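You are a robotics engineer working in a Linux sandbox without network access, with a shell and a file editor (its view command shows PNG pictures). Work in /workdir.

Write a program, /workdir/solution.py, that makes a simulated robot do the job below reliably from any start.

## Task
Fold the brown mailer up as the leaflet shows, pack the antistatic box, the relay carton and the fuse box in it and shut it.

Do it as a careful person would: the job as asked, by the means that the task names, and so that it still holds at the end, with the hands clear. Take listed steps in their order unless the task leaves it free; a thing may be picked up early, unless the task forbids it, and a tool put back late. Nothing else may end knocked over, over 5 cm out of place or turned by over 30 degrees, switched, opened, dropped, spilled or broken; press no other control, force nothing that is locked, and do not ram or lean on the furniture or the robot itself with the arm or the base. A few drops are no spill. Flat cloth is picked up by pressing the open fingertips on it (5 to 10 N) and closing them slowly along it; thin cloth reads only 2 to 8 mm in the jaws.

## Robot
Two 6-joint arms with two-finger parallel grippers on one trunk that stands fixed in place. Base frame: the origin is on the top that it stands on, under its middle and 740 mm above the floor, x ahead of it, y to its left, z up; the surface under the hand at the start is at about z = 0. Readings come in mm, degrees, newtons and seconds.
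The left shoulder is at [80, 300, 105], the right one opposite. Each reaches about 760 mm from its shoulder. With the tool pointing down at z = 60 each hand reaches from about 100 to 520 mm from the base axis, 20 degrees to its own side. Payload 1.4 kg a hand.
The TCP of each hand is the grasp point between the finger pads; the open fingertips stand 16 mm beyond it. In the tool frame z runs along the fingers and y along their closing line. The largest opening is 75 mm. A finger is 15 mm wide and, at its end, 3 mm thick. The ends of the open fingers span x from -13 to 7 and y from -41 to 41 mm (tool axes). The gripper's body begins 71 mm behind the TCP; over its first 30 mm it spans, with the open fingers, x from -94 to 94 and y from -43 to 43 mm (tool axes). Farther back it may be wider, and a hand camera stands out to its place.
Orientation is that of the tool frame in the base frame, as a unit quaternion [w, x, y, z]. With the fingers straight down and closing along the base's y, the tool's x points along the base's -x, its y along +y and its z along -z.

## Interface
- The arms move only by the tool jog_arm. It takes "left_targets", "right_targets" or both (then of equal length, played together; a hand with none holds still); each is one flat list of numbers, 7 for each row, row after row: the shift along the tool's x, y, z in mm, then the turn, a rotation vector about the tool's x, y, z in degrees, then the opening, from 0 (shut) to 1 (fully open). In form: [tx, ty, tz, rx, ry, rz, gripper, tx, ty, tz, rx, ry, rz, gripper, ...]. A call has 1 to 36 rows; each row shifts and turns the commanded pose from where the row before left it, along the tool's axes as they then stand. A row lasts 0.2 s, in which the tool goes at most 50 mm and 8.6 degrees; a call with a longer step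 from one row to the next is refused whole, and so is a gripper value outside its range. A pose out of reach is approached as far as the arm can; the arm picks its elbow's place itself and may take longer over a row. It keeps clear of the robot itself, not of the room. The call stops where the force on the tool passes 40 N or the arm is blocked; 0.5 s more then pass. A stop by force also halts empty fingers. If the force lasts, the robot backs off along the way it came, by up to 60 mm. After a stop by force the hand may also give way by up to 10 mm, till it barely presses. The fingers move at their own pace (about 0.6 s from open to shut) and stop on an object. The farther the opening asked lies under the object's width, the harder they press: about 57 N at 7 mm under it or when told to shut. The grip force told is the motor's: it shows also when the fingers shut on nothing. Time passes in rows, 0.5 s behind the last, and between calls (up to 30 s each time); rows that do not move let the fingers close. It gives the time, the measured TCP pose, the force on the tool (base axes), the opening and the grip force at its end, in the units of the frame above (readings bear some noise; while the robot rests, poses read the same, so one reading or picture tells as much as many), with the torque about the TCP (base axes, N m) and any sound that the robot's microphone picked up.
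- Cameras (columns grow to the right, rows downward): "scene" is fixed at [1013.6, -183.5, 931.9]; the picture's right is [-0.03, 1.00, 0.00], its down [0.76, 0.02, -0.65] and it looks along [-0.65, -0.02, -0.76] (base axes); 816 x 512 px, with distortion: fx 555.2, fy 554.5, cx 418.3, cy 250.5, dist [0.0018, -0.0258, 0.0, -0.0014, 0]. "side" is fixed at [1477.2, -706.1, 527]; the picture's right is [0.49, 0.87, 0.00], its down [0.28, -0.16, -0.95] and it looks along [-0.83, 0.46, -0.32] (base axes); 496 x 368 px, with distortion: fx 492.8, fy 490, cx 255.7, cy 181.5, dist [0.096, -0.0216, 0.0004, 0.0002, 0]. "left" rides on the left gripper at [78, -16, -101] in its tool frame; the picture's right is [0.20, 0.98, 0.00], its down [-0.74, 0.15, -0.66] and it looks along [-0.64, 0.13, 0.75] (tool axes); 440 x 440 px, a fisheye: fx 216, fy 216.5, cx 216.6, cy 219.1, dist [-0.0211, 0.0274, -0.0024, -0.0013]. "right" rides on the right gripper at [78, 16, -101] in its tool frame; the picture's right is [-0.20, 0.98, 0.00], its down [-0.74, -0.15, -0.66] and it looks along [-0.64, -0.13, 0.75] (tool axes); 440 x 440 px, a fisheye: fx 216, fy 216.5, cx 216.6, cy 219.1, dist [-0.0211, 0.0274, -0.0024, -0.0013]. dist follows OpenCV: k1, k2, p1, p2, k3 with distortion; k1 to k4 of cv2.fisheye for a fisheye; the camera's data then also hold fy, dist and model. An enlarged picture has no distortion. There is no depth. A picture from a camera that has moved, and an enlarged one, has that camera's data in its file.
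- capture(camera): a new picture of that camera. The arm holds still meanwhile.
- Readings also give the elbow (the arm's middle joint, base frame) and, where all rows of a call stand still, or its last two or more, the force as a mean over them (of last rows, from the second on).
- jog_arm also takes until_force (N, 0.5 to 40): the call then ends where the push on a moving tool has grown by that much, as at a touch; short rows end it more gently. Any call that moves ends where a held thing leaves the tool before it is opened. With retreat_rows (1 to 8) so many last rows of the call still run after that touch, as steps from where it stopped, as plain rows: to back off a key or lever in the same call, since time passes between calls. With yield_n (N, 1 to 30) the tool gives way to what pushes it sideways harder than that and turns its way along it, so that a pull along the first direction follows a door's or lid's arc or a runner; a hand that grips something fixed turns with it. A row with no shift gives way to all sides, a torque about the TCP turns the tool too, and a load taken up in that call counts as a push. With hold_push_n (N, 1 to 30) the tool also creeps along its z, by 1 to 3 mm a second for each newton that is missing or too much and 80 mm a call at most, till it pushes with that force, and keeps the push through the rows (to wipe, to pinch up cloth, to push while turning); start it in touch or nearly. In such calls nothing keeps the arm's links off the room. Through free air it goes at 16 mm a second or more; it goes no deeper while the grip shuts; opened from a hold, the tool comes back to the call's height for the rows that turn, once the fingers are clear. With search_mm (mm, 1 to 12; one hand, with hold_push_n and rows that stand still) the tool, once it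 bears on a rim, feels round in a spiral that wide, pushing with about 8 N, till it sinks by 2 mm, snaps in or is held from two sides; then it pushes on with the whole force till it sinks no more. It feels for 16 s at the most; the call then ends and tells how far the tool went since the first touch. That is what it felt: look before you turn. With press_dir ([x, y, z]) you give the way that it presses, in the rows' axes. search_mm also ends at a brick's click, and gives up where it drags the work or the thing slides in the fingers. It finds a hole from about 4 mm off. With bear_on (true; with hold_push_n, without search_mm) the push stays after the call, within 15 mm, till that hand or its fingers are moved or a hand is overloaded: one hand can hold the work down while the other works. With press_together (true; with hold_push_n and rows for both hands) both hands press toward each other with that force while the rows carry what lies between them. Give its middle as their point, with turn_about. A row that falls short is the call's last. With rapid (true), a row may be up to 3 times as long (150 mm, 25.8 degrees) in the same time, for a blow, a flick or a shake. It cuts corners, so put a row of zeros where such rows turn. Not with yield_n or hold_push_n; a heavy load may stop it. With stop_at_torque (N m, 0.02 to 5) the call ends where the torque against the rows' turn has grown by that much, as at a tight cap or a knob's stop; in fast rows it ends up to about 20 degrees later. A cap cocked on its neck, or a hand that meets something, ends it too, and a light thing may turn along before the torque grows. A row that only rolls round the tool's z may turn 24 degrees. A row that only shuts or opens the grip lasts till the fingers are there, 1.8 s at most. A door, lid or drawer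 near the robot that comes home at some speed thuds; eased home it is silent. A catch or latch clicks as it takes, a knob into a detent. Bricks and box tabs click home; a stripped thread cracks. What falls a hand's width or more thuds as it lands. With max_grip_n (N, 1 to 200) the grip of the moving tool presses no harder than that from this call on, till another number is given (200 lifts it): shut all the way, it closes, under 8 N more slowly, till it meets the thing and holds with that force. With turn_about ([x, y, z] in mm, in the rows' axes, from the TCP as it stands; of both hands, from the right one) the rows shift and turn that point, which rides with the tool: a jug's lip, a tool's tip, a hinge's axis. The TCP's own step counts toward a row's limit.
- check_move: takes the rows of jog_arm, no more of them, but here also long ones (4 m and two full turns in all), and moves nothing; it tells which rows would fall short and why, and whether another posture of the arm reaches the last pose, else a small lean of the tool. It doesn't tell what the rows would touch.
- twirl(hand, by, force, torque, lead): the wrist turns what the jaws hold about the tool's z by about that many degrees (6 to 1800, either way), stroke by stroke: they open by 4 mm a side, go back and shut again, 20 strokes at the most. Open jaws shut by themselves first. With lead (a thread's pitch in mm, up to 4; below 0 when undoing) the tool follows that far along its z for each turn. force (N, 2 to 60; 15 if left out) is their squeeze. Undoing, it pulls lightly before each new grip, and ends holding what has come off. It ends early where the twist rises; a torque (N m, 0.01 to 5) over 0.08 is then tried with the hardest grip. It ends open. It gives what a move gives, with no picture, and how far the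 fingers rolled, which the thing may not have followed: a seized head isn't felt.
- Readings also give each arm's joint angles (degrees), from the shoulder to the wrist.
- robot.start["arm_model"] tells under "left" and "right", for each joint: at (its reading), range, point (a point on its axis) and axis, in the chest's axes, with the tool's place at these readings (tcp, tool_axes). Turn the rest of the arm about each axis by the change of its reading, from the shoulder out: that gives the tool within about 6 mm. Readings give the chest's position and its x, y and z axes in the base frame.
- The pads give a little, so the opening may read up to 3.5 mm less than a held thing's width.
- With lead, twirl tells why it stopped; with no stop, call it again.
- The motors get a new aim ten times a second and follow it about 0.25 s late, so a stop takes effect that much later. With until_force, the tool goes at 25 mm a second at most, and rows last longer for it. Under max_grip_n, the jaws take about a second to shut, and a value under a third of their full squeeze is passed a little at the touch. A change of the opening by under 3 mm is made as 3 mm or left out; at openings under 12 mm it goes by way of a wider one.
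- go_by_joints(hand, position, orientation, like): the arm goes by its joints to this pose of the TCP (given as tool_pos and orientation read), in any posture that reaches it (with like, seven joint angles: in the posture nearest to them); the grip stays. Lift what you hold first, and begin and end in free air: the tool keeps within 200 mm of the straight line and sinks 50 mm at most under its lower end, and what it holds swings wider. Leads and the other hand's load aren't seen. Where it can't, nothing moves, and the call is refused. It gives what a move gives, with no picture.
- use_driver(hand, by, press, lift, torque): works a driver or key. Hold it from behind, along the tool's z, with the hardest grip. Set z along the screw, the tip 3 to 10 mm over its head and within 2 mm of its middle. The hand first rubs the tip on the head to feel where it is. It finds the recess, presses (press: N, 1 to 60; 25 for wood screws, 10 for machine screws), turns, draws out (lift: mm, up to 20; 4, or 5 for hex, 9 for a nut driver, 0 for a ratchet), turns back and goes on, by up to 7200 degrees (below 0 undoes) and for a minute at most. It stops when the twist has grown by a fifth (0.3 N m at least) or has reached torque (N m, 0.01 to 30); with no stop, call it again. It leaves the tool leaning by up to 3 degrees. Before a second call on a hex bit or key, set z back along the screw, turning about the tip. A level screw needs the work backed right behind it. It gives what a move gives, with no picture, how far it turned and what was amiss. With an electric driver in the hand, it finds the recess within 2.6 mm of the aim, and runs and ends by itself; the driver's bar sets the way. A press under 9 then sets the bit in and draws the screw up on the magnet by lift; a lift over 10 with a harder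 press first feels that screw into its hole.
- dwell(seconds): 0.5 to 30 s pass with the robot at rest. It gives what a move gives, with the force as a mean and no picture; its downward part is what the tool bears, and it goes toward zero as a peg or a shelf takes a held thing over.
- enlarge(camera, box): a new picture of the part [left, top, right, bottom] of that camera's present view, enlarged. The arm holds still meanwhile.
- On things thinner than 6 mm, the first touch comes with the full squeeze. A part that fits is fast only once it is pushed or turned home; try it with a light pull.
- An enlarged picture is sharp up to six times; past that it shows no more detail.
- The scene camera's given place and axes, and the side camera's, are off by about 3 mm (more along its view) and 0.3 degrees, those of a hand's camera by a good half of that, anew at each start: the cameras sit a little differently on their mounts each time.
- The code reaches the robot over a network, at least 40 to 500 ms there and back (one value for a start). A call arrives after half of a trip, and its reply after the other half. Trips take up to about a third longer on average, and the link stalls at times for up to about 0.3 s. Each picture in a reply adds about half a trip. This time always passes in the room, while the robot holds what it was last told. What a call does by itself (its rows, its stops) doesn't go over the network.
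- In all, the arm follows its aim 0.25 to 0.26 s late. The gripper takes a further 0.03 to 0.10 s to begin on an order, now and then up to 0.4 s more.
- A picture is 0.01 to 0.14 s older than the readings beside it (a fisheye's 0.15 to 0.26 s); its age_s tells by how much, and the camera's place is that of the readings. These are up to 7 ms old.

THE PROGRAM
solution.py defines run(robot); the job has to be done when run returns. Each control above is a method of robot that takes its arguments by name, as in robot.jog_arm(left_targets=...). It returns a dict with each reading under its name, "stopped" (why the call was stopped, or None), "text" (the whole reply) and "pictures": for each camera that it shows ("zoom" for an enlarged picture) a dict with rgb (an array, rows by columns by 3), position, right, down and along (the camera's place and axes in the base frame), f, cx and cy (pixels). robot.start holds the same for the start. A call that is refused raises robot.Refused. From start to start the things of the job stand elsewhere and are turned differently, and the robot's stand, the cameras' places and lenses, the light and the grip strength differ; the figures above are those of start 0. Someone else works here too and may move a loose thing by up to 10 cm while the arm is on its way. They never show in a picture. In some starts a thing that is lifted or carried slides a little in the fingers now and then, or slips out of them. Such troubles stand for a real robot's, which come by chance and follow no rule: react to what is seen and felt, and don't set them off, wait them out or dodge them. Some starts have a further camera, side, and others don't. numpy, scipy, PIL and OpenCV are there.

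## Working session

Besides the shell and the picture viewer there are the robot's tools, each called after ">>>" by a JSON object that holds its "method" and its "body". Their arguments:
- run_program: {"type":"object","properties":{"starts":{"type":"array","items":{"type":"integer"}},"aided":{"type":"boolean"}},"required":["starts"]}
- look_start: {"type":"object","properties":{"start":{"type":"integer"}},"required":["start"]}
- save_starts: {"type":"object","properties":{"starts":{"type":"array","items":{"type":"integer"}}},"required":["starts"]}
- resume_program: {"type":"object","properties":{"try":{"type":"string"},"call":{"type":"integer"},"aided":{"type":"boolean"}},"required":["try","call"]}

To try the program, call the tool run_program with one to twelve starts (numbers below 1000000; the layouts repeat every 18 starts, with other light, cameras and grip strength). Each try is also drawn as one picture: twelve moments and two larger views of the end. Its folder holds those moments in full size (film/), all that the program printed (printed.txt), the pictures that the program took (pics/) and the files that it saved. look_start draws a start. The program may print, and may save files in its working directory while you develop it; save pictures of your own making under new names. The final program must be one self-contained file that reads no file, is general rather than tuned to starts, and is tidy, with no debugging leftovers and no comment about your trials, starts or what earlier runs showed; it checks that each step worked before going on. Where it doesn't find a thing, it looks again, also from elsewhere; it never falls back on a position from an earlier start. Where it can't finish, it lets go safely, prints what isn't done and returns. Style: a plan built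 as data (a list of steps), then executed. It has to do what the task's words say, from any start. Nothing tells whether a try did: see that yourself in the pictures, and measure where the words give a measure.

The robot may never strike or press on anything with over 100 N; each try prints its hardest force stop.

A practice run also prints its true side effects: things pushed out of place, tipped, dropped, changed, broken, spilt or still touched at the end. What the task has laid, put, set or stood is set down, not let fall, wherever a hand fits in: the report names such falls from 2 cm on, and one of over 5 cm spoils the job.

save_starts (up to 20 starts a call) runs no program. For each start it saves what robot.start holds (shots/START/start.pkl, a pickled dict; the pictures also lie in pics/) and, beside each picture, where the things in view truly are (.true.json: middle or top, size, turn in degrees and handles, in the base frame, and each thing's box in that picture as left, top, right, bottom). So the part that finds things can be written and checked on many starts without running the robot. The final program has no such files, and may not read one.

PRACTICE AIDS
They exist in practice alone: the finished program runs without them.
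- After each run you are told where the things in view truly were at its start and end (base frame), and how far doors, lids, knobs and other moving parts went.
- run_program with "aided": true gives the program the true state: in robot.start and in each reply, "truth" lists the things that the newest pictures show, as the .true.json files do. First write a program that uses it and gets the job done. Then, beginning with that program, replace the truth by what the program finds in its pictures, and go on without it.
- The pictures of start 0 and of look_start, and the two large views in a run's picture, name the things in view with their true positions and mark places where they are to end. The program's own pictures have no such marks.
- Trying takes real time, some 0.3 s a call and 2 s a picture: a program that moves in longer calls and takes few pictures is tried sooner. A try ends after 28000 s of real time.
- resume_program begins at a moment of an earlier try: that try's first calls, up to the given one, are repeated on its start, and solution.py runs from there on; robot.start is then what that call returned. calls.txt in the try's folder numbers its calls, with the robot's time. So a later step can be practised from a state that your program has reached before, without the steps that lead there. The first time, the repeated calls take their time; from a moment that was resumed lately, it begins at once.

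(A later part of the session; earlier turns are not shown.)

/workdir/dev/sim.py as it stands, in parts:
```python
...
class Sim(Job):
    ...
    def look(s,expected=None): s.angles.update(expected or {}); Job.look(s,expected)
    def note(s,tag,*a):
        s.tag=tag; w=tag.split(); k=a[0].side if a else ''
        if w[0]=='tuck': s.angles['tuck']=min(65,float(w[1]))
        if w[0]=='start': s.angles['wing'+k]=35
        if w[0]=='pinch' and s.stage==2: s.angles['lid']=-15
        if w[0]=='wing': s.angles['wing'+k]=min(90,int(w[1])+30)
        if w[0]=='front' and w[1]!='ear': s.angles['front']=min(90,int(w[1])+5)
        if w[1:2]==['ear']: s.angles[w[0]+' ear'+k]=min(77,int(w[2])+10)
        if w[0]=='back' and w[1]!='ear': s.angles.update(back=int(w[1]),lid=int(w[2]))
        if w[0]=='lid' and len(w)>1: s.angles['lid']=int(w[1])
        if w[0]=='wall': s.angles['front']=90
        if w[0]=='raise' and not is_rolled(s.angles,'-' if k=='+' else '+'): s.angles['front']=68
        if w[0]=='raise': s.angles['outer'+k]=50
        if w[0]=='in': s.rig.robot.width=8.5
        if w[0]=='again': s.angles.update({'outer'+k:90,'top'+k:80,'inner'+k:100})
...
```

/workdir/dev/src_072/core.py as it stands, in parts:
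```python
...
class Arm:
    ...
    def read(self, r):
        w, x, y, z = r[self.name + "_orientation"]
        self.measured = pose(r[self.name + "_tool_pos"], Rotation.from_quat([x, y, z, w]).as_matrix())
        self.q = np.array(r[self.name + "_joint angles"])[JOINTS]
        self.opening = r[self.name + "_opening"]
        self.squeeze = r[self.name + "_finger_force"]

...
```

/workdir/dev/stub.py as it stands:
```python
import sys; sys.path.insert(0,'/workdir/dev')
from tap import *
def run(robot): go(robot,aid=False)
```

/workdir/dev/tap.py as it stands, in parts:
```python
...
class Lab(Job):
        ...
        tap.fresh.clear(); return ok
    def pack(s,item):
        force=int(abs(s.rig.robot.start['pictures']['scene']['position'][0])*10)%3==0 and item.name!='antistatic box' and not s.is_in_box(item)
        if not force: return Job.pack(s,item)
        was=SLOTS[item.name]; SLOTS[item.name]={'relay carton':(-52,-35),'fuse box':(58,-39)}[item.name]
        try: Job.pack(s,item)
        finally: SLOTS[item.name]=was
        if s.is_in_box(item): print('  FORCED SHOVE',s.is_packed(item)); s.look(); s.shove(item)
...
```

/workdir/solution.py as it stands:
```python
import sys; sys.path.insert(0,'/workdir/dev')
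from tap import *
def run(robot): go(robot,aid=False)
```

```bash
cd /workdir && cat src/fold.py src/hand.py
```

```text
from hand import *


# ---------------------------------------------------------------- folding
# A crease keeps a little over half of the angle that it was bent to, so every panel is bent well past its place.

LEANING = -15        # the lid's angle while its flaps are creased: leaning back, the wings swing clear of the side walls


def pry(hand, edge, out, width, camera, angle):
    """Raise a flat flap: one fingertip pins it at its crease, the other takes its edge, and the hand tips over.

    The opening at which the fingers stop tells how far from the crease the pinning one stands."""
    edge, out, camera = (np.array([*v, 0.0]) for v in (edge, out, camera))
    R = axes(-UP, camera)
    side = -np.sign(R[:, 1] @ out)
    pin, press = edge - (width - 0.5) * out + 3 * UP, -23 * UP

    def pinning(p, turn, opening, which=side, **options):
        return hand.way(at(p, rot(np.cross(out, UP) * turn) @ R, finger(which, opening)), **options)

    def land():
        hand.reach(pinning(pin + 9 * UP, -2, 75, grip=75))
        hand.go(pinning(pin, -2, 75), pinning(pin, -2, 75, force=press), speed=50, still=1)

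    def step(opening, wider):
        """Rest on the outer fingertip and set the pinning one down anew."""
        foot = hand.tip(finger(-side, opening))
        resting = lambda turn, opening: pinning(foot, turn, opening, -side, grip=opening, force=0.5 * press, tip=finger(-side, opening))
        hand.go(resting(0, opening), speed=50, still=2)
        hand.go(resting(-6, opening), speed=50, still=1)
        hand.go(resting(-6, wider), speed=50, still=3)
        hand.job.note("pry step", hand)
        hand.go(pinning(foot, 0, wider, -side, force=press), speed=50, still=1)

    hand.go(pinning(pin + 100 * UP, -2, 75, grip=75, straight=False))
    land()
    for tries_left in (3, 2, 1, 0):
        level = hand.local(hand.arm.true())          # both fingertips are down; most of the press now goes to the pinning one
        hand.go(hand.way(level, force=press, tip=finger(side, 0.68 * hand.arm.opening)), still=1)
        hand.job.note("pry down", hand)
        R, opening = level[:3, :3], hand.grip(width - 18, 11, 6)
        hand.job.note("pry shut", hand)
        amiss = opening + 3 - width
        if -2.2 < amiss < 3 or not tries_left:
            break
        if amiss > -12:
            step(min(opening + 4, 75), min(width + 1.5, 75))
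        else:
            pin += 7 * out
            hand.lift(14)
            land()
    tip = finger(side, opening)
    pin = hand.tip(tip)
    hand.go(*[pinning(pin, turn, opening, force=0.9 * press, tip=tip) for turn in (6, angle + 2)], speed=70, turn=33)
    hand.job.note(f"pry {angle}", hand)
    hand.go(pinning(pin, angle + 2, opening, grip=min(opening + 4, 75), force=0.2 * press, tip=tip), still=1)
    hand.grip(75, 200, 3)
    pin[2] = 3
    hand.go(pinning(pin + 7 * UP, angle, opening), pinning(pin + 47 * UP - 7 * out, angle, opening),
            pinning(pin + 107 * UP - 7 * out, 0, opening), speed=120)


def raise_back(hand, holder, angles):
    """Pinch the raised wing, roll lid and back wall over the base, and bend the lid back on the return."""
    def pinch(wing, back=0, lid=0, x=140, gap=0):
        return frame("wing+", {"back": back, "lid": lid, "wing+": wing}) @ pose((x, 200, 1.5 + gap), axes((-1, 0, 0), (0, -1, 0)))

    first, wing = angles["back"], angles["wing" + hand.side]
    holder.hold((170, -10, 3), lean(0, 35, 90), 19, 0)
    if first < 20:
        R = pinch(52)[:3, :3]
        edge = apply(frame("wing+", {"wing+": wing}), (155.4, 200, 1.5)) + 10 * R[:, 1] * np.sign(R[2, 1])
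        scoop = lambda depth: pose(edge + (depth - 16) * R[:, 2], R)
        hand.reach(hand.way(pose(70 * UP) @ scoop(-20), 38, straight=False), hand.way(scoop(-12)))
        hand.go(hand.way(scoop(17)), speed=50)
        hand.go(hand.way(pinch(40, x=154, gap=10)), hand.way(pinch(55, x=154, gap=15)), hand.way(pinch(55, gap=8)), hand.way(pinch(55)), speed=40)
    else:
        hand.reach(hand.way(pinch(wing, first, angles["lid"], 215), 55, straight=False), hand.way(pinch(wing, first, angles["lid"])))
    if hand.grip(0, 200, 5) < 1:
        raise Failed("the wing is not in the fingers")
    hand.job.note("pinch", hand)
    rolled = lambda back, **options: hand.way(pinch(np.interp(back, (15, 90, 150, 170), (55, 5, -15, -25)), back), **options)
    for backs in ((15, 30, 45), (60, 75, 90), (105, 120, 135), (150, 160, 170)):
        if backs[-1] > first:
            hand.go(*[rolled(back) for back in backs if back > first], speed=80, turn=30)
            hand.job.note(f"roll {backs[-1]}", hand)
    for force in (18, 22, 25, 28, 28):
        hand.go(rolled(170, force=-force * UP), speed=60, still=8)
        hand.job.note("press", hand)
        if hand.tip()[2] < 32:
            break
    hand.go(rolled(165), Way(pose(110 * UP) @ rolled(170).T), speed=80)
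    for back, lid, angle in ((120, 10, -5), (100, 0, 0), (90, -20, 15), (90, -40, 25), (90, -60, 40), (85, -30, 20)):
        hand.go(hand.way(pinch(angle, back, lid)), speed=80, turn=30)
        hand.job.note(f"back {back} {lid}", hand)
    hand.grip(38, rows=3)
    hand.go(Way(hand.arm.true() @ pose((0, 0, -70))))
    holder.lift()


def raise_front(hand, holder):
    """Slip the fingertips under the front wall's edge and push it over along its arc."""
    def on_wall(angle, radius, inward=0.0, onward=0.0, up=0, **options):
        share = np.clip((angle - 30) / 60, 0, 1)
        out, on = np.array([0, -cos(angle), sin(angle)]), np.array([0, sin(angle), cos(angle)])
        R = lean(-30 + 30 * share, 45 - 10 * share, -5 + 5 * share)
        return hand.to(np.array([28, -66.6, 1.5 + up]) + radius * out, R, force=onward * on - inward * out, **options)

    def where():
        _, y, z = hand.tip() - (0, -66.6, 1.5)
        return np.degrees(np.arctan2(z, -y)), np.hypot(y, z)

    holder.hold((45, 27, 3), lean(0, 32, 0), 19, 30)
    hand.reach(on_wall(0, 86, up=90, grip=0, straight=False), on_wall(0, 86, up=1))
    hand.go(on_wall(1, 68), on_wall(1, 66, 4, 1), speed=40, still=1)
    angle, aim, extra = 0, 0, 1.5
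    for _ in range(20):
        before, (angle, radius) = angle, where()
        if angle > aim + 24:
            raise Failed("the fingers have missed the front wall")
        aim, extra = 12 + 1.1 * angle, np.clip(extra + 0.2 * (8 - angle + before), 0, 7)
        if aim > 145:
            hand.go(on_wall(152, 55, 3, 20), speed=50, still=12)
            hand.job.note("press", hand)
            break
        radius = max(55, min(radius, 68) - 3 * (aim > 45))
        hand.go(on_wall(aim, radius, 4 * np.clip((70 - aim) / 30, 0, 1), 1.5 + 0.03 * aim + extra), speed=50)
        hand.job.note(f"front {aim:.0f}", hand)
    hand.go(*[on_wall(a, 55) for a in (140, 110, 80) if a < angle + 15], on_wall(70, 115), speed=80)
    holder.lift()


def fold_ear(hand, wall, wall_angle, first, last):
    """Sweep an ear from angle `first` round into the box, and on to angle `last`."""
    ear, end = wall + " ear+", 1 if wall == "back" else -1
    keys = ({-20: (-3, 62, 44, 28), 45: (-5, 58, 60, 31), 135: (-8, 56, 65, 32)} if wall == "back" else
            {-60: (0, 15, 110, 36), 0: (0, 25, 120, 36), 135: (15, 35, 135, 34)})
    grips = {-38: (60, 20), -20: (54, 17), 0: (48, 14), 20: (46, 8), 35: (46, 5)} if wall == "back" else {0: (46, 5)}

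    def behind(angle, out=0, off=0, push=0.0, up=0, **options):
        (toward, tilt, camera, height), (radius, gap) = between(angle, keys), between(angle, grips)
        F = frame(ear, {wall: wall_angle, ear: angle})
        p = apply(F, (105 + radius + out, end * (66.6 + height), -gap - off)) + up * UP
        return hand.to(p, lean(toward, tilt, camera), force=push * F[:3, 2], **options)

    if wall == "back" and first < 40:
        hand.go(behind(max(first, -15), 48, -15, up=60, grip=0, straight=False), behind(first, 34, -9), behind(first, 6, 11), speed=120)
    else:
        hand.go(behind(first, 0, 12, up=80 - 35 * (wall == "back"), grip=0, straight=False), behind(first, 0, 12), speed=120)
    hand.go(behind(first), speed=60)
    for angles in ((-30, -20, -10, 0), (20, 35, 50), (70, 90, 110), (130, 150, last)):
        ways = [behind(a, push=1.5) for a in angles if a > first]
        if ways:
            hand.go(*ways, speed=60)
            hand.job.note(f"{wall} ear {angles[-1]}", hand)
    hand.go(behind(145), behind(120), behind(90), behind(65, 0, 3), behind(55, 29, 7, up=15), speed=100)
    hand.lift()


def hold_front(hand, angle):
    """Pinch the front wall, stand it upright and press on it. Left to lean, it would let a side wall pass upright."""
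    def pinch(angle, back=0, **options):
        T = frame("front", {"front": angle}) @ at((65, -109, 1.5), axes((-sin(30), cos(30), 0), (1, 0, 0)))
        return hand.way(T @ pose((0, 0, -back)), **options)

    angle = max(angle, 78)
    hand.reach(pinch(angle, 70, grip=56, straight=False), pinch(angle, 32))
    hand.reach(pinch(angle), speed=80)
    if hand.grip(0, 200, 5) < 1:
        raise Failed("the front wall is not in the fingers")
    hand.job.note("wall pinch", hand)
    hand.go(pinch(angle, force=-5 * UP), pinch(89.5, force=-8 * UP), pinch(89.5, force=-16 * UP), speed=50, still=1)
    hand.job.note("wall held", hand)


def at_side(hand, x, z, tilt, opening=0, force=(0, 0), **options):
    """A way that puts the outer fingertip at (x, z) of the side wall's middle."""
    return hand.to((x, -6, z), lean(0, tilt, 90), opening, np.array([force[0], 0, force[1]]), finger(-1, opening), **options)


def round_side(hand, angle, radius, tilt, opening=0):
    return at_side(hand, 108 + radius * cos(angle), 1.5 + radius * sin(angle), tilt, opening, (-sin(angle), cos(angle)))


def raise_side(hand, overhangs):
    """Slip the fingertips under the end of a side panel, which is pried up or overhangs the table, and stand it up."""
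    low = -14 if overhangs else 4
    hand.reach(at_side(hand, 266, 70, 44, straight=False), at_side(hand, 260 + 6 * overhangs, low + 3, 44), within=1.2)
    hand.go(at_side(hand, 250, low, 44), at_side(hand, 241, low, 45, force=(-1, -1)), at_side(hand, 231, 16, 55, force=(-1, 0)),
            at_side(hand, 217, 22, 58, force=(-1, 0)), speed=40)
    hand.job.note("in", hand)
    for angle, tilt in ((18, 58), (28, 66), (40, 72), (55, 70), (75, 64), (95, 58)):
        x, _, z = hand.tip()
        hand.go(round_side(hand, angle, max(106, np.hypot(x - 108, z) - 5), tilt), speed=70)
        hand.job.note(f"raise {angle}", hand)
    hand.go(at_side(hand, 135, 105, 62), at_side(hand, 195, 90, 70), at_side(hand, 225, 130, 55), speed=120)


def roll_side(hand):
    """Take the side panel between the fingers and roll its inner wall over, pressing close to the wall's top so that this bends first."""
    hand.go(at_side(hand, 235, 95, 70, 32, straight=False), at_side(hand, 190, 62, 72, 32), speed=140, still=2)
    push = lambda radius: [round_side(hand, angle, radius, tilt, 32) for angle, tilt in ((52, 72), (70, 68), (86, 65), (100, 62))]
    hand.go(*push(86), speed=60, still=1)
    hand.job.note("again", hand)
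    for radius in (86, 82):
        if hand.tip(finger(-1, 32))[2] > 87.5:       # the fingertip has stuck too high up; it comes free as the wall springs back
            hand.go(*push(radius)[2::-1], round_side(hand, 42, radius, 72, 32), *push(radius), speed=60, still=1)
            hand.job.note("reseat", hand)
    where = lambda: hand.tip(finger(-1, 32))[0]
    x = np.clip(where() - 3, 88, 100)
    hand.go(at_side(hand, x + 3, 86, 62, 32, (-3, -2)), at_side(hand, x - 3, 81, 47, 32, (-4, -5)), speed=50)
    hand.job.note("over 81", hand)
    for ease in (0, 1, 2):
        for step, z, tilt, inward, down in ((-4, 76, 40, 2.5, 7), (-1, 69, 34, 1, 8), (0, 58, 27, 0.7, 9), (-6, 45, 14, 1, 7)):
            x = np.clip(where() + step, 72, 96)
            hand.go(at_side(hand, x, z, tilt, 32, (ease - inward, -down)), speed=50)
            hand.job.note(f"over {z}", hand)
        if hand.lag()[2] < 12:
            break
        hand.go(at_side(hand, x + 9, 80, 40, 32), speed=50, still=2)
    else:
        hand.go(at_side(hand, 135, 105, 55, 32), at_side(hand, 225, 130, 55, 32), speed=80)
        raise Failed("the inner wall doesn't go down")
    x = np.clip(where() + 8, 80, 90)
    hand.go(*[at_side(hand, x + step, z, tilt, 32, (-3, -5)) for step, z, tilt in ((0, 32, 5), (0, 24, 0), (2, 18, -6))], speed=40)
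    hand.job.note("in", hand)


def lock_side(hand):
    """Pinch the double wall and draw it down over the slots, then press on its top until the tabs click."""
    if hand.grip(0, 200, 4) < 5:
        raise Failed("the double wall is not in the fingers")
    hand.go(at_side(hand, 104, 26, 0), speed=40)
    for attempt in range(3):
        hand.job.note("shut", hand)
        if hand.arm.opening < 9.6:
            break
        hand.grip(0 if attempt % 2 else max(0.8, hand.arm.opening - 9), 200, 3)
    width = hand.arm.opening
    for less in (1.5, 2.0, 2.6):
        hand.grip(max(width - less, 0))
        if hand.arm.squeeze < 24:
            break
    opening, squeeze = hand.arm.grip, min(hand.arm.squeeze, 22)
    hand.go(at_side(hand, 104 - opening / 2, hand.tip()[2] - 2, 0, opening, (0, -squeeze)),
            at_side(hand, 104 - opening / 2, 12, 0, opening, (0, -1.25 * squeeze)), speed=25, still=2)
    hand.job.note("down", hand)
    middle = hand.tip()[0]
    hand.ease()
    hand.go(hand.to((middle, -6, 14), lean(0, 0, 90), 24), still=3)
    hand.go(hand.to((middle - 3, -6, 100), lean(0, 0, 90)))
    hand.grip(0, rows=2)
    top = lambda z, force: hand.to((middle - 0.5, -6, z), lean(0, 0, 90), force=-force * UP)
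    hand.reach(top(80, 0))
    for force in (22, 30):
        if hand.rig.heard.count("click") < 2:
            hand.go(top(71, 0 if force < 30 else 22), top(71, force), speed=40, still=3)
            hand.job.note("top", hand)
    hand.lift()


def crease_tuck(hand, lid):
    """Pinch the tuck flap at its end and bend it forward; its spring is what will hold the lid shut."""
    def pinch(angle, lid=LEANING, x=73, **options):
        return hand.way(frame("tuck", {"back": 89, "lid": lid, "tuck": angle}) @ at((x, 298, 1.5), axes((-1, 0, 0), (0, -1, 0))), **options)

    first = hand.job.angles["tuck"]
    hindered = max(hand.job.angles["wing+"], hand.job.angles["wing-"]) > 60         # creased wings stand in its way
    last = 106 if hindered else np.interp(first, (30, 45, 60), (130, 146, 138))
    hand.reach(pinch(first, lid, 160, grip=55, straight=False), pinch(first, lid), within=2)
    hand.grip(0, 200, 5)
    hand.job.note("pinch", hand)
    if lid > -8:
        hand.go(*[pinch(first, angle) for angle in (*np.arange(lid - 15, -30, -15), -35, LEANING)], speed=100)
    for angle in (30, 60, 90, min(last, 112), last):
        if angle > first:
            hand.go(pinch(max(angle - 15, first)), pinch(angle), speed=100)
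            hand.job.note(f"tuck {angle}", hand)
    hand.go(pinch(min(last, 115)), pinch(100), pinch(85), pinch(66, LEANING if lid < -8 else 0), speed=100)
    hand.grip(30, rows=3)
    hand.go(Way(hand.arm.true() @ pose((0, 0, -70))))


def start_wing(hand, lid):
    """Pinch a wing from above and start its crease; merely pushed, a flat wing would take the lid along."""
    def pinch(angle, lid=LEANING, up=0, **options):
        T = frame("wing+", {"back": 89, "lid": lid, "wing+": angle}) @ at((136, 220, 1.5), axes((-cos(72), -sin(72), 0), (-1, 0, 0)))
        return hand.way(T @ pose((0, 0, -up)), **options)

    first = hand.job.angles["wing" + hand.side]
    hand.reach(pinch(first, lid, 50, grip=40, straight=False), pinch(first, lid), within=2)
    hand.grip(0, 200, 5)
    hand.job.note("pinch", hand)
    hand.go(pinch(first, LEANING if lid < -8 else -35), pinch(25), pinch(48), pinch(70), speed=80, still=1)
    hand.job.note("start", hand)
    hand.go(pinch(52), pinch(35), speed=80)
    hand.grip(24, rows=3)
    hand.go(pinch(35, up=50))


def crease_wing(hand, lid):
    """Sweep a wing on with one finger while the other passes behind the lid, then pinch the two together."""
    first = hand.job.angles["wing" + hand.side]
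    if first < 25 or lid > -6:
        start_wing(hand, lid)
        first, lid = 33, LEANING
    F, R = frame("lid", {"back": 89, "lid": lid + 2}), axes((-cos(20), -sin(20), 0), (0, -1, 0))
    tip = finger(np.sign(R[2, 1]), 66)

    def behind(angle, gap=3, radius=45, push=0, up=0, **options):
        normal = np.array([-sin(angle), 0, cos(angle)])
        p = np.array([97 + radius * cos(angle), 190 + up, 1.5 + radius * sin(angle)]) - gap * normal
        return hand.way(F @ at(p, R, tip), 66, F[:3, :3] @ normal * push, tip, **options)

    hand.go(behind(15, 20, 115, up=40, straight=False), behind(first - 10, 20, 75), behind(first, 12), still=1)
    for angles in ((35, 45), (60, 75), (90, 105), (120, 135)):
        ways = [behind(a, push=2) for a in angles if a > first]
        if ways:
            hand.go(*ways, speed=60)
            hand.job.note(f"wing {angles[-1]}", hand)
    hand.go(behind(135))
    hand.grip(9, 200, 5)
    hand.job.note("pinch", hand)
    hand.grip(66, rows=3)
    hand.go(behind(110), behind(90, 10), behind(70, 20, 60), behind(30, 20, 85), speed=100)


def shut_lid(hand, holder, first, spring):
    """Span the corner of lid and tuck flap with the fingers, squeeze it sharp, swing it into the box and press the lid home."""
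    def corner(lid, tuck, out=0, wider=0, down=0.0, onward=0.0):
        F = frame("lid", {"back": 89, "lid": lid})
        a = apply(F, (5, np.interp(tuck, (75, 105), (226.5, 233.5)), 0))
        b = apply(frame("tuck", {"back": 89, "lid": lid, "tuck": tuck}), (5, 300.5, 0))
        inward, side = unit(np.cross((1, 0, 0), b - a)), np.array([1.0, 0, 0])
        inward *= np.sign(inward @ ((a + b) / 2 - apply(F, (5, 263.5, 1.5))))
        R = axes(inward * cos(60) - side * sin(60), inward * sin(60) + side * cos(60))
        return hand.to((a + b) / 2 - out * inward, R, min(75, np.linalg.norm(b - a) + wider), onward * F[:3, 2] - down * UP, EDGE)

    above, forward = corner(first, spring, 15, 20), np.clip(first + 20, 23, 34)      # leaning forward, the lid resists the fold
    hand.reach(Way(pose(hand.world()[:3, :3] @ (125, 0, 65)) @ above.T, 75, straight=False), Way(pose(45 * UP) @ above.T), above, within=2)
    for lid in (first, *[a for a in (-5, 10, forward + 3) if a > first]):
        hand.go(corner(lid, spring, -2, 10, onward=1.2 * (lid > first)), speed=50)
    hand.job.note("lid", hand)
    for tuck, down, wider in ((spring, 0, 0), (max(76, spring + 5), 2, 0), (89, 3, 0), (103, 3.5, -2), (117, 4, -4), (120, 4, -7)):
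        hand.follow(corner(forward, tuck, 0, wider, down, 0.6), 0.7)
        hand.job.note(f"fold {tuck:.0f}", hand)
    if hand.lag()[2] < -4:
        raise Failed("the finger has slipped off the tuck flap")
    for lid in ((forward + 43) / 2, 43):
        hand.follow(corner(lid, 120, 0, -9, 3, 0.6), 0.3)
        hand.job.note(f"lid {lid:.0f}", hand)
    hand.arm.trim *= 0.5         # from here on a wing would meet the holding fingers, and a hard push would slide the box
    hand.go(corner(43, 120, 0, -9, 2.5, 0.6))
    T = holder.arm.true()
    holder.go(Way(T), Way(pose(holder.world()[:3, :3] @ (60, 0, 35)) @ T), speed=120)
    for lid, down, gain in ((52, 2, 0), (61, 1.3, 0.15), (70, 0.5, 0.4)):
        hand.follow(corner(lid, 120, 0, -9, down, 0.6), gain)
        hand.job.note(f"lid {lid}", hand)
    start, level = hand.local(hand.arm.fk(hand.arm.goal)), pose(R=lean(0, 55, 0))
    rear = lambda opening: finger(np.sign(start[1, 1]), opening - 3, 7)
    p = apply(start, rear(hand.arm.grip))
    for opening, share in ((38, 0.3), (52, 0.6), (70, 1)):
        hand.follow(hand.to(p, blend(start, level, share)[:3, :3], opening, -0.5 * UP, rear(opening)), 0.3)
        hand.job.note(f"open {opening}", hand)
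    for z in (90, 80, 71):
        hand.follow(hand.to([*p[:2], z], level[:3, :3], 70, -2 * UP, rear(70)), 0.6)
        hand.job.note(f"down {z}", hand)
    hand.go(hand.to([*p[:2], 70], level[:3, :3], 70, -10 * UP, rear(70)), still=3)
    hand.lift(150)


def press_lid(hand):
    """Press the lid home, when its tuck flap is in the box; returns the height at which it stays."""
    hand.hold((5, -45, 72), lean(0, 40, 90), 12, 0)
    hand.job.note("home", hand)
    height = hand.tip()[2]
    hand.lift(150)
    return height
from track import *


# ---------------------------------------------------------------- a hand at the mailer

EDGE = np.array([7.0, 0.0, 16.0])            # the corner of the fingertips on the camera's side


def finger(side, opening, x=1.5):
    """The tip of one finger, in tool axes."""
    return np.array([x, side * (opening / 2 + 1.5), 16.0])


def between(x, keys):
    """Interpolate a table {x: values}."""
    return [np.interp(x, list(keys), column) for column in zip(*keys.values())]


class Hand:
    """A hand whose poses are given in the mailer's frame as for the left hand; the right hand mirrors them."""

    def __init__(self, job, name):
        self.job, self.rig, self.name, self.arm = job, job.rig, name, job.rig.arm[name]
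        self.sign = 1 if name == "left" else -1
        self.side = "+" if name == "left" else "-"

    def world(self):
        return self.job.M @ np.diag([self.sign, 1, 1, 1.0])

    def way(self, T, grip=None, force=None, tip=TIP, straight=True):
        flip = np.array([1, self.sign, 1, 1.0])
        return Way(self.world() @ T * flip, grip, None if force is None else self.world()[:3, :3] @ force, tip * flip[:3], straight)

    def to(self, p, R, grip=None, force=None, tip=TIP, straight=True):
        return self.way(at(p, R, tip), grip, force, tip, straight)

    def local(self, T):
        return np.linalg.inv(self.world()) @ T * [1, self.sign, 1, 1.0]

    def tip(self, tip=TIP):
        return apply(self.local(self.arm.true()), tip)

    def lag(self):
        """How far the fingertips stand from their goal."""
        return self.tip() - apply(self.local(self.arm.fk(self.arm.goal)), TIP)

    def go(self, *ways, **options):
        self.rig.move(**{self.name: ways}, **options)

    def reach(self, *ways, within=1.5, **options):
        """Go through free air and come to stand exactly."""
        self.go(*ways, still=1, **options)
        self.rig.settle(self.name, within=within)

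    def follow(self, way, gain):
        """Go to `way` against whatever holds the hand back."""
        self.go(way, speed=50, still=1)
        self.arm.pull(gain, 9)

    def grip(self, opening, squeeze=None, rows=4):
        self.go(Way(grip=opening), still=rows, squeeze=squeeze)
        return self.arm.opening

    def hold(self, p, R, force, opening, tip=TIP):
        """Press the mailer down at p with the fingertips."""
        p = np.array(p, float)
        self.reach(self.to([*p[:2], 115], R, opening, None, tip, False), self.to(p + 10 * UP, R, tip=tip), within=2)
        self.go(self.to(p, R, tip=tip), self.to(p, R, None, -force * UP, tip), speed=70, still=1)

    def ease(self):
        """Stop pressing and stay there."""
        self.arm.trim = np.zeros(6)
        self.go(Way(self.arm.true()), speed=100)

    def lift(self, height=115, opening=None):
        """Ease off, open the fingers if asked to, and rise straight up."""
        T = self.arm.true()
        self.ease()
        if opening:
            self.grip(opening, 200, 3)
        self.go(Way(pose(max(height - self.arm.tip()[2], 0) * UP) @ T), speed=140)

    def home(self, farther=0):
        """The pose from which the hand's camera looks at the mailer."""
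        return self.to([205 + farther, -25, 170 + farther / 2], lean(0, 45, 90), 75, straight=False)
```

```bash
cd /workdir && export OMP_NUM_THREADS=1 OPENBLAS_NUM_THREADS=1 && python3 - <<'E'
s=open('dev/tap.py').read()
a=s.index("    def pack(s,item):"); b=s.index("    def note(s,tag")
open('dev/tap.py','w').write(s[:a]+s[b:])
E
(timeout 280 python3 dev/sim.py 1 99 99 & timeout 280 python3 dev/sim.py 4 99 99; wait) 2>&1 | tail -20; rm -rf dev/src_073; cp -r src dev/src_073; cp dev/stub.py solution.py
```

```text
(no output)
```

>>> {"method": "run_program", "body": {"starts": [79,94,95,96,97,98,99,100,101,102,103,104], "aided": true}}

```text
start 79: the program ran to its end; ended at 1163 s after 696 calls; force stops 0; side effects: none; picture: runs/073_start79/film.png
truly, at the start (base frame, mm): brown mailer middle [257.0, 270.0, 2.0], turned 100.0 degrees; antistatic box middle [412.0, -245.0, 9.0], turned -63.0 degrees; brown mailer inside top [253.0, 269.0, 3.0], turned 100.0 degrees; relay carton middle [153.0, 25.0, 9.0], turned 96.0 degrees; fuse box middle [302.0, -254.0, 9.0], turned 50.0 degrees; brown mailer front wall middle [355.0, 288.0, 2.0], turned to 0.0 degrees (shut 90.0, open 0.0); brown mailer right front ear middle [330.0, 420.0, 2.0], turned to -0.0 degrees (shut 90.0, open 0.0); brown mailer left front ear middle [378.0, 155.0, 2.0], turned to -0.0 degrees (shut 90.0, open 0.0); brown mailer right outer wall middle [231.0, 410.0, 2.0], turned to 0.0 degrees (shut 90.0, open 0.0); brown mailer left outer wall middle [282.0, 130.0, 2.0], turned to 0.0 degrees (shut 90.0, open 0.0); brown mailer right wall top middle [225.0, 447.0, 2.0], turned to 0.0 degrees (shut 90.0, open 0.0); brown mailer left wall top middle [289.0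, 93.0, 2.0], turned to 0.0 degrees (shut 90.0, open 0.0); brown mailer back wall middle [158.0, 252.0, 2.0], turned to -0.0 degrees (shut 90.0, open 0.0); brown mailer right inner wall middle [218.0, 483.0, 2.0], turned to 0.0 degrees (shut 90.0, open 0.0); brown mailer left inner wall middle [295.0, 57.0, 2.0], turned to 0.0 degrees (shut 90.0, open 0.0); brown mailer right back ear middle [135.0, 385.0, 2.0], turned to 0.0 degrees (shut 90.0, open 0.0)
truly, at the end (base frame, mm): brown mailer middle [344.0, 25.0, 2.0], turned 87.0 degrees; antistatic box middle [308.0, 4.0, 12.0], turned 86.0 degrees; brown mailer inside top [340.0, 25.0, 3.0], turned 87.0 degrees; relay carton middle [371.0, 70.0, 12.0], turned 88.0 degrees; fuse box middle [367.0, -20.0, 12.0], turned 88.0 degrees; brown mailer right wall top middle [349.0, 130.0, 69.0], turned to 93.7 degrees (shut 90.0, open 0.0); brown mailer left wall top middle [339.0, -80.0, 69.0], turned to 92.7 degrees (shut 90.0, open 0.0); brown mailer right outer wall middle [350.0, 134.0, 36.0], turned to 89.6 degrees (shut 90.0, open 0.0); brown mailer right lid wing middle [349.0, 122.0, 42.0], turned to 90.7 degrees (shut 90.0, open 0.0); brown mailer left outer wall middle [339.0, -83.0, 36.0], turned to 89.6 degrees (shut 90.0, open 0.0); brown mailer right inner wall middle [349.0, 126.0, 36.0], turned to 85.7 degrees (shut 90.0, open 0.0); brown mailer left lid wing middle [340.0, -71.0, 42.0], turned to 91.5 degrees (shut 90.0, open 0.0); brown mailer left inner wall middle [339.0, -76.0, 36.0], turned to 86.7 degrees (shut 90.0, open 0.0); brown mailer lid middle [344.0, 25.0, 67.0], turned to 90.9 degrees (shut 90.0, open 0.0); brown mailer front wall middle [411.0, 22.0, 35.0], turned to 89.3 degrees (shut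 90.0, open 0.0); brown mailer tuck flap middle [408.0, 22.0, 34.0], turned to 88.7 degrees (shut 90.0, open 0.0)
truly, parts that move: brown mailer front wall turns from 90 (shut) to 0 (open) degrees: 0 at the start, 0 to 147.1 on the way, 89.3 at the end; brown mailer right front ear turns from 90 (shut) to 0 (open) degrees: -0 at the start, -27.9 to 153.2 on the way, 89.6 at the end; brown mailer left front ear turns from 90 (shut) to 0 (open) degrees: -0 at the start, -27.9 to 160.7 on the way, 89.6 at the end; brown mailer right outer wall turns from 90 (shut) to 0 (open) degrees: 0 at the start, -3.8 to 90.4 on the way, 89.6 at the end; brown mailer left outer wall turns from 90 (shut) to 0 (open) degrees: 0 at the start, -0.2 to 90.4 on the way, 89.6 at the end; brown mailer right wall top turns from 90 (shut) to 0 (open) degrees: 0 at the start, -1.2 to 98.2 on the way, 93.7 at the end; brown mailer left wall top turns from 90 (shut) to 0 (open) degrees: 0 at the start, -2.7 to 94.6 on the way, 92.7 at the end; brown mailer back wall turns from 90 (shut) to 0 (open) degrees: -0 at the start, -0.1 to 91.1 on the way, 91.1 at the end

start 94: the program ran to its end; ended at 191 s after 147 calls; force stops 0; side effects: none; picture: runs/073_start94/film.png
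truly, at the start (base frame, mm): brown mailer middle [147.0, 81.0, 2.0], turned 132.0 degrees; antistatic box middle [575.0, -264.0, 9.0], turned 94.0 degrees; brown mailer inside top [144.0, 79.0, 3.0], turned 132.0 degrees; relay carton middle [347.0, -322.0, 9.0], turned 53.0 degrees; fuse box middle [495.0, -134.0, 9.0], turned -19.0 degrees; brown mailer front wall middle [222.0, 148.0, 2.0], turned to 0.0 degrees (shut 90.0, open 0.0); brown mailer left inner wall middle [291.0, -81.0, 2.0], turned to 0.0 degrees (shut 90.0, open 0.0); brown mailer left front ear middle [311.0, 46.0, 2.0], turned to -0.0 degrees (shut 90.0, open 0.0); brown mailer right front ear middle [131.0, 248.0, 2.0], turned to -0.0 degrees (shut 90.0, open 0.0); brown mailer left wall top middle [266.0, -53.0, 2.0], turned to 0.0 degrees (shut 90.0, open 0.0); brown mailer left outer wall middle [241.0, -25.0, 2.0], turned to 0.0 degrees (shut 90.0, open 0.0); brown mailer left back ear middle [162.0, -85.0, 2.0], turned to 0.0 degrees (shut 90.0, open 0.0); brown mailer left lid wing middle [78.0, -143.0, 2.0], turned to 0.0 degrees (shut 90.0, open 0.0); brown mailer right outer wall middle [52.0, 188.0, 2.0], turned to 0.0 degrees (shut 90.0, open 0.0); brown mailer right wall top middle [27.0, 216.0, 2.0], turned to 0.0 degrees (shut 90.0, open 0.0); brown mailer right inner wall middle [3.0, 244.0, 2.0], turned to 0.0 degrees (shut 90.0, open 0.0)
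truly, at the end (base frame, mm): brown mailer middle [147.0, 81.0, 2.0], turned 132.0 degrees; antistatic box middle [575.0, -264.0, 9.0], turned 94.0 degrees; brown mailer inside top [144.0, 79.0, 3.0], turned 132.0 degrees; relay carton middle [347.0, -322.0, 9.0], turned 53.0 degrees; fuse box middle [495.0, -134.0, 9.0], turned -19.0 degrees; brown mailer left back ear middle [162.0, -85.0, 2.0], turned to 0.0 degrees (shut 90.0, open 0.0); brown mailer left inner wall middle [291.0, -81.0, 2.0], turned to 0.0 degrees (shut 90.0, open 0.0); brown mailer left lid wing middle [78.0, -143.0, 2.0], turned to 0.0 degrees (shut 90.0, open 0.0); brown mailer left wall top middle [266.0, -53.0, 2.0], turned to 0.0 degrees (shut 90.0, open 0.0); brown mailer left outer wall middle [241.0, -25.0, 2.0], turned to 0.0 degrees (shut 90.0, open 0.0); brown mailer right front ear middle [131.0, 248.0, 2.0], turned to -0.0 degrees (shut 90.0, open 0.0); brown mailer front wall middle [222.0, 148.0, 2.0], turned to 0.0 degrees (shut 90.0, open 0.0); brown mailer back wall middle [71.0, 15.0, 2.0], turned to -0.0 degrees (shut 90.0, open 0.0); brown mailer left front ear middle [311.0, 46.0, 2.0], turned to -0.0 degrees (shut 90.0, open 0.0); brown mailer lid middle [-2.0, -51.0, 2.0], turned to -0.0 degrees (shut 90.0, open 0.0); brown mailer right outer wall middle [52.0, 188.0, 2.0], turned to 0.0 degrees (shut 90.0, open 0.0)
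truly, parts that move: brown mailer front wall turns from 90 (shut) to 0 (open) degrees: 0 at the start, 0 to 0 on the way, 0 at the end; brown mailer left inner wall turns from 90 (shut) to 0 (open) degrees: 0 at the start, 0 to 0 on the way, 0 at the end; brown mailer left front ear turns from 90 (shut) to 0 (open) degrees: -0 at the start, -0 to -0 on the way, -0 at the end; brown mailer right front ear turns from 90 (shut) to 0 (open) degrees: -0 at the start, -0 to -0 on the way, -0 at the end; brown mailer left wall top turns from 90 (shut) to 0 (open) degrees: 0 at the start, 0 to 0 on the way, 0 at the end; brown mailer left outer wall turns from 90 (shut) to 0 (open) degrees: 0 at the start, 0 to 0 on the way, 0 at the end; brown mailer left back ear turns from 90 (shut) to 0 (open) degrees: 0 at the start, 0 to 0 on the way, 0 at the end; brown mailer left lid wing turns from 90 (shut) to 0 (open) degrees: 0 at the start, 0 to 0 on the way, 0 at the end

start 95: the program ran to its end; ended at 1187 s after 677 calls; force stops 1, the hardest at 40 N; side effects: none; picture: runs/073_start95/film.png
truly, at the start (base frame, mm): brown mailer middle [239.0, -148.0, 2.0], turned 167.0 degrees; antistatic box middle [491.0, -236.0, 11.0], turned -125.0 degrees; brown mailer inside top [238.0, -152.0, 3.0], turned 167.0 degrees; relay carton middle [601.0, -319.0, 9.0], turned 104.0 degrees; fuse box middle [456.0, -353.0, 9.0], turned -32.0 degrees; brown mailer left back ear middle [349.0, -274.0, 2.0], turned to 0.0 degrees (shut 90.0, open 0.0); brown mailer left wall top middle [415.0, -187.0, 2.0], turned to -0.0 degrees (shut 90.0, open 0.0); brown mailer left inner wall middle [451.0, -195.0, 2.0], turned to -0.0 degrees (shut 90.0, open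 0.0); brown mailer left lid wing middle [315.0, -370.0, 2.0], turned to 0.0 degrees (shut 90.0, open 0.0); brown mailer left outer wall middle [378.0, -179.0, 2.0], turned to -0.0 degrees (shut 90.0, open 0.0); brown mailer back wall middle [217.0, -246.0, 2.0], turned to 0.0 degrees (shut 90.0, open 0.0); brown mailer lid middle [195.0, -342.0, 2.0], turned to -0.0 degrees (shut 90.0, open 0.0); brown mailer left front ear middle [393.0, -81.0, 2.0], turned to -0.0 degrees (shut 90.0, open 0.0); brown mailer tuck flap middle [174.0, -435.0, 2.0], turned to -0.0 degrees (shut 90.0, open 0.0); brown mailer front wall middle [261.0, -50.0, 2.0], turned to -0.0 degrees (shut 90.0, open 0.0); brown mailer right back ear middle [86.0, -215.0, 2.0], turned to 0.0 degrees (shut 90.0, open 0.0)
truly, at the end (base frame, mm): brown mailer middle [340.0, -42.0, 2.0], turned 93.0 degrees; antistatic box middle [310.0, -59.0, 12.0], turned -89.0 degrees; brown mailer inside top [336.0, -42.0, 3.0], turned 93.0 degrees; relay carton middle [368.0, 0.0, 12.0], turned -86.0 degrees; fuse box middle [374.0, -82.0, 12.0], turned 92.0 degrees; brown mailer left wall top middle [346.0, -147.0, 69.0], turned to 93.4 degrees (shut 90.0, open 0.0); brown mailer right wall top middle [333.0, 63.0, 70.0], turned to 90.6 degrees (shut 90.0, open 0.0); brown mailer left outer wall middle [346.0, -150.0, 36.0], turned to 89.6 degrees (shut 90.0, open 0.0); brown mailer left front ear middle [383.0, -144.0, 35.0], turned to 89.6 degrees (shut 90.0, open 0.0); brown mailer right outer wall middle [333.0, 67.0, 36.0], turned to 89.6 degrees (shut 90.0, open 0.0); brown mailer left lid wing middle [345.0, -138.0, 42.0], turned to 91.7 degrees (shut 90.0, open 0.0); brown mailer right front ear middle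 [370.0, 65.0, 35.0], turned to 89.6 degrees (shut 90.0, open 0.0); brown mailer left inner wall middle [346.0, -143.0, 36.0], turned to 86.0 degrees (shut 90.0, open 0.0); brown mailer right lid wing middle [334.0, 55.0, 42.0], turned to 91.0 degrees (shut 90.0, open 0.0); brown mailer right inner wall middle [334.0, 59.0, 36.0], turned to 88.8 degrees (shut 90.0, open 0.0); brown mailer left back ear middle [310.0, -149.0, 34.0], turned to 89.6 degrees (shut 90.0, open 0.0)
truly, parts that move: brown mailer left back ear turns from 90 (shut) to 0 (open) degrees: 0 at the start, -75.1 to 164.8 on the way, 89.6 at the end; brown mailer left wall top turns from 90 (shut) to 0 (open) degrees: -0 at the start, -1 to 98.7 on the way, 93.4 at the end; brown mailer left inner wall turns from 90 (shut) to 0 (open) degrees: -0 at the start, -0 to 112.4 on the way, 86 at the end; brown mailer left lid wing turns from 90 (shut) to 0 (open) degrees: 0 at the start, -0.9 to 168.4 on the way, 91.7 at the end; brown mailer left outer wall turns from 90 (shut) to 0 (open) degrees: -0 at the start, -3.8 to 90.4 on the way, 89.6 at the end; brown mailer back wall turns from 90 (shut) to 0 (open) degrees: 0 at the start, -0.1 to 91.1 on the way, 91.1 at the end; brown mailer lid turns from 90 (shut) to 0 (open) degrees: -0 at the start, -42.7 to 91 on the way, 90.9 at the end; brown mailer left front ear turns from 90 (shut) to 0 (open) degrees: -0 at the start, -27.9 to 152.6 on the way, 89.6 at the end

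start 96: the program ran to its end; ended at 1153 s after 683 calls; force stops 0; side effects: none; picture: runs/073_start96/film.png
truly, at the start (base frame, mm): brown mailer middle [278.0, 157.0, 2.0], turned 114.0 degrees; antistatic box middle [199.0, -180.0, 9.0], turned -79.0 degrees; brown mailer inside top [274.0, 156.0, 3.0], turned 114.0 degrees; relay carton middle [355.0, -259.0, 9.0], turned 39.0 degrees; fuse box middle [290.0, -140.0, 9.0], turned 115.0 degrees; brown mailer right front ear middle [315.0, 321.0, 2.0], turned to -0.0 degrees (shut 90.0, open 0.0); brown mailer front wall middle [370.0, 198.0, 2.0], turned to 0.0 degrees (shut 90.0, open 0.0); brown mailer right outer wall middle [221.0, 288.0, 2.0], turned to 0.0 degrees (shut 90.0, open 0.0); brown mailer right wall top middle [206.0, 322.0, 2.0], turned to 0.0 degrees (shut 90.0, open 0.0); brown mailer right inner wall middle [191.0, 356.0, 2.0], turned to 0.0 degrees (shut 90.0, open 0.0); brown mailer left front ear middle [423.0, 73.0, 2.0], turned to -0.0 degrees (shut 90.0, open 0.0); brown mailer left inner wall middle [364.0, -41.0, 2.0], turned to 0.0 degrees (shut 90.0, open 0.0); brown mailer right back ear middle [133.0, 242.0, 2.0], turned to 0.0 degrees (shut 90.0, open 0.0); brown mailer left outer wall middle [335.0, 27.0, 2.0], turned to 0.0 degrees (shut 90.0, open 0.0); brown mailer back wall middle [185.0, 117.0, 2.0], turned to -0.0 degrees (shut 90.0, open 0.0); brown mailer left wall top middle [349.0, -7.0, 2.0], turned to 0.0 degrees (shut 90.0, open 0.0)
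truly, at the end (base frame, mm): brown mailer middle [371.0, 40.0, 2.0], turned 91.0 degrees; antistatic box middle [340.0, 8.0, 12.0], turned -88.0 degrees; brown mailer inside top [367.0, 40.0, 3.0], turned 91.0 degrees; relay carton middle [397.0, 80.0, 12.0], turned 91.0 degrees; fuse box middle [400.0, -9.0, 12.0], turned -88.0 degrees; brown mailer right wall top middle [369.0, 145.0, 69.0], turned to 93.3 degrees (shut 90.0, open 0.0); brown mailer left wall top middle [374.0, -65.0, 70.0], turned to 90.5 degrees (shut 90.0, open 0.0); brown mailer right outer wall middle [369.0, 148.0, 36.0], turned to 89.6 degrees (shut 90.0, open 0.0); brown mailer left outer wall middle [374.0, -69.0, 36.0], turned to 89.6 degrees (shut 90.0, open 0.0); brown mailer right lid wing middle [369.0, 135.0, 42.0], turned to 93.4 degrees (shut 90.0, open 0.0); brown mailer right inner wall middle [369.0, 141.0, 36.0], turned to 86.1 degrees (shut 90.0, open 0.0); brown mailer left lid wing middle [374.0, -57.0, 42.0], turned to 91.2 degrees (shut 90.0, open 0.0); brown mailer left inner wall middle [374.0, -62.0, 36.0], turned to 88.9 degrees (shut 90.0, open 0.0); brown mailer lid middle [371.0, 40.0, 67.0], turned to 91.0 degrees (shut 90.0, open 0.0); brown mailer front wall middle [438.0, 41.0, 35.0], turned to 89.3 degrees (shut 90.0, open 0.0); brown mailer tuck flap middle [435.0, 41.0, 34.0], turned to 88.7 degrees (shut 90.0, open 0.0)
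truly, parts that move: brown mailer right front ear turns from 90 (shut) to 0 (open) degrees: -0 at the start, -20.3 to 151.9 on the way, 89.6 at the end; brown mailer front wall turns from 90 (shut) to 0 (open) degrees: 0 at the start, 0 to 144 on the way, 89.3 at the end; brown mailer right outer wall turns from 90 (shut) to 0 (open) degrees: 0 at the start, -2.1 to 90.4 on the way, 89.6 at the end; brown mailer right wall top turns from 90 (shut) to 0 (open) degrees: 0 at the start, -1.1 to 99 on the way, 93.3 at the end; brown mailer right inner wall turns from 90 (shut) to 0 (open) degrees: 0 at the start, 0 to 114.2 on the way, 86.1 at the end; brown mailer left front ear turns from 90 (shut) to 0 (open) degrees: -0 at the start, -20.3 to 167.4 on the way, 89.6 at the end; brown mailer left inner wall turns from 90 (shut) to 0 (open) degrees: 0 at the start, 0 to 115.4 on the way, 88.9 at the end; brown mailer right back ear turns from 90 (shut) to 0 (open) degrees: 0 at the start, -73.2 to 163.2 on the way, 89.6 at the end

start 97: the program ran to its end; ended at 934 s after 502 calls; force stops 1, the hardest at 40 N; side effects: none; picture: runs/073_start97/film.png
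truly, at the start (base frame, mm): brown mailer middle [257.0, 270.0, 2.0], turned 100.0 degrees; antistatic box middle [412.0, -245.0, 9.0], turned -63.0 degrees; brown mailer inside top [253.0, 269.0, 3.0], turned 100.0 degrees; relay carton middle [153.0, 25.0, 9.0], turned 96.0 degrees; fuse box middle [302.0, -254.0, 9.0], turned 50.0 degrees; brown mailer front wall middle [355.0, 288.0, 2.0], turned to 0.0 degrees (shut 90.0, open 0.0); brown mailer right front ear middle [330.0, 420.0, 2.0], turned to -0.0 degrees (shut 90.0, open 0.0); brown mailer left front ear middle [378.0, 155.0, 2.0], turned to -0.0 degrees (shut 90.0, open 0.0); brown mailer right outer wall middle [231.0, 410.0, 2.0], turned to 0.0 degrees (shut 90.0, open 0.0); brown mailer left outer wall middle [282.0, 130.0, 2.0], turned to 0.0 degrees (shut 90.0, open 0.0); brown mailer right wall top middle [225.0, 447.0, 2.0], turned to 0.0 degrees (shut 90.0, open 0.0); brown mailer left wall top middle [289.0, 93.0, 2.0], turned to 0.0 degrees (shut 90.0, open 0.0); brown mailer back wall middle [158.0, 252.0, 2.0], turned to -0.0 degrees (shut 90.0, open 0.0); brown mailer right inner wall middle [218.0, 483.0, 2.0], turned to 0.0 degrees (shut 90.0, open 0.0); brown mailer left inner wall middle [295.0, 57.0, 2.0], turned to 0.0 degrees (shut 90.0, open 0.0); brown mailer right back ear middle [135.0, 385.0, 2.0], turned to 0.0 degrees (shut 90.0, open 0.0)
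truly, at the end (base frame, mm): brown mailer middle [371.0, 41.0, 2.0], turned 88.0 degrees; antistatic box middle [334.0, -325.0, 9.0], turned 14.0 degrees; brown mailer inside top [367.0, 42.0, 3.0], turned 88.0 degrees; relay carton middle [237.0, -326.0, 9.0], turned 74.0 degrees; fuse box middle [431.0, -327.0, 9.0], turned -61.0 degrees; brown mailer left wall top middle [366.0, -110.0, 58.0], turned to 32.6 degrees (shut 90.0, open 0.0); brown mailer left inner wall middle [367.0, -80.0, 75.0], turned to 72.1 degrees (shut 90.0, open 0.0); brown mailer left lid wing middle [269.0, -78.0, 130.0], turned to 5.8 degrees (shut 90.0, open 0.0); brown mailer right lid wing middle [275.0, 167.0, 129.0], turned to 0.0 degrees (shut 90.0, open 0.0); brown mailer left outer wall middle [367.0, -89.0, 28.0], turned to 50.7 degrees (shut 90.0, open 0.0); brown mailer right front ear middle [462.0, 166.0, 34.0], turned to -39.4 degrees (shut 90.0, open 0.0); brown mailer right inner wall middle [379.0, 258.0, 3.0], turned to 0.2 degrees (shut 90.0, open 0.0); brown mailer right wall top middle [377.0, 221.0, 2.0], turned to 0.2 degrees (shut 90.0, open 0.0); brown mailer left front ear middle [405.0, -67.0, 35.0], turned to 85.9 degrees (shut 90.0, open 0.0); brown mailer right outer wall middle [376.0, 184.0, 2.0], turned to 0.6 degrees (shut 90.0, open 0.0); brown mailer left back ear middle [328.0, -63.0, 37.0], turned to 89.0 degrees (shut 90.0, open 0.0)
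truly, parts that move: brown mailer front wall turns from 90 (shut) to 0 (open) degrees: 0 at the start, 0 to 160.6 on the way, 88.4 at the end; brown mailer right front ear turns from 90 (shut) to 0 (open) degrees: -0 at the start, -75.5 to 1.4 on the way, -39.4 at the end; brown mailer left front ear turns from 90 (shut) to 0 (open) degrees: -0 at the start, -75.5 to 152.7 on the way, 85.9 at the end; brown mailer right outer wall turns from 90 (shut) to 0 (open) degrees: 0 at the start, -3.4 to 1.5 on the way, 0.6 at the end; brown mailer left outer wall turns from 90 (shut) to 0 (open) degrees: 0 at the start, -0.2 to 90.4 on the way, 50.7 at the end; brown mailer right wall top turns from 90 (shut) to 0 (open) degrees: 0 at the start, -0.5 to 7.6 on the way, 0.2 at the end; brown mailer left wall top turns from 90 (shut) to 0 (open) degrees: 0 at the start, -13.5 to 95.4 on the way, 32.6 at the end; brown mailer back wall turns from 90 (shut) to 0 (open) degrees: -0 at the start, -0.1 to 86.6 on the way, 85.3 at the end

start 98: the program ran to its end; ended at 1182 s after 617 calls; force stops 0; side effects: relay carton was let fall 2 cm into its place; picture: runs/073_start98/film.png
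truly, at the start (base frame, mm): brown mailer middle [223.0, 63.0, 2.0], turned 151.0 degrees; antistatic box middle [576.0, -244.0, 9.0], turned 97.0 degrees; brown mailer inside top [221.0, 60.0, 3.0], turned 151.0 degrees; relay carton middle [347.0, -275.0, 9.0], turned 178.0 degrees; fuse box middle [465.0, -422.0, 9.0], turned 119.0 degrees; brown mailer front wall middle [271.0, 151.0, 2.0], turned to 0.0 degrees (shut 90.0, open 0.0); brown mailer left lid wing middle [233.0, -172.0, 2.0], turned to 0.0 degrees (shut 90.0, open 0.0); brown mailer left front ear middle [389.0, 85.0, 2.0], turned to -0.0 degrees (shut 90.0, open 0.0); brown mailer left back ear middle [293.0, -89.0, 2.0], turned to 0.0 degrees (shut 90.0, open 0.0); brown mailer right front ear middle [153.0, 215.0, 2.0], turned to -0.0 degrees (shut 90.0, open 0.0); brown mailer left inner wall middle [412.0, -42.0, 2.0], turned to 0.0 degrees (shut 90.0, open 0.0); brown mailer left wall top middle [380.0, -24.0, 2.0], turned to 0.0 degrees (shut 90.0, open 0.0); brown mailer left outer wall middle [347.0, -6.0, 2.0], turned to 0.0 degrees (shut 90.0, open 0.0); brown mailer lid middle [126.0, -112.0, 2.0], turned to -0.0 degrees (shut 90.0, open 0.0); brown mailer tuck flap middle [80.0, -195.0, 2.0], turned to -0.0 degrees (shut 90.0, open 0.0); brown mailer right outer wall middle [98.0, 132.0, 2.0], turned to 0.0 degrees (shut 90.0, open 0.0)
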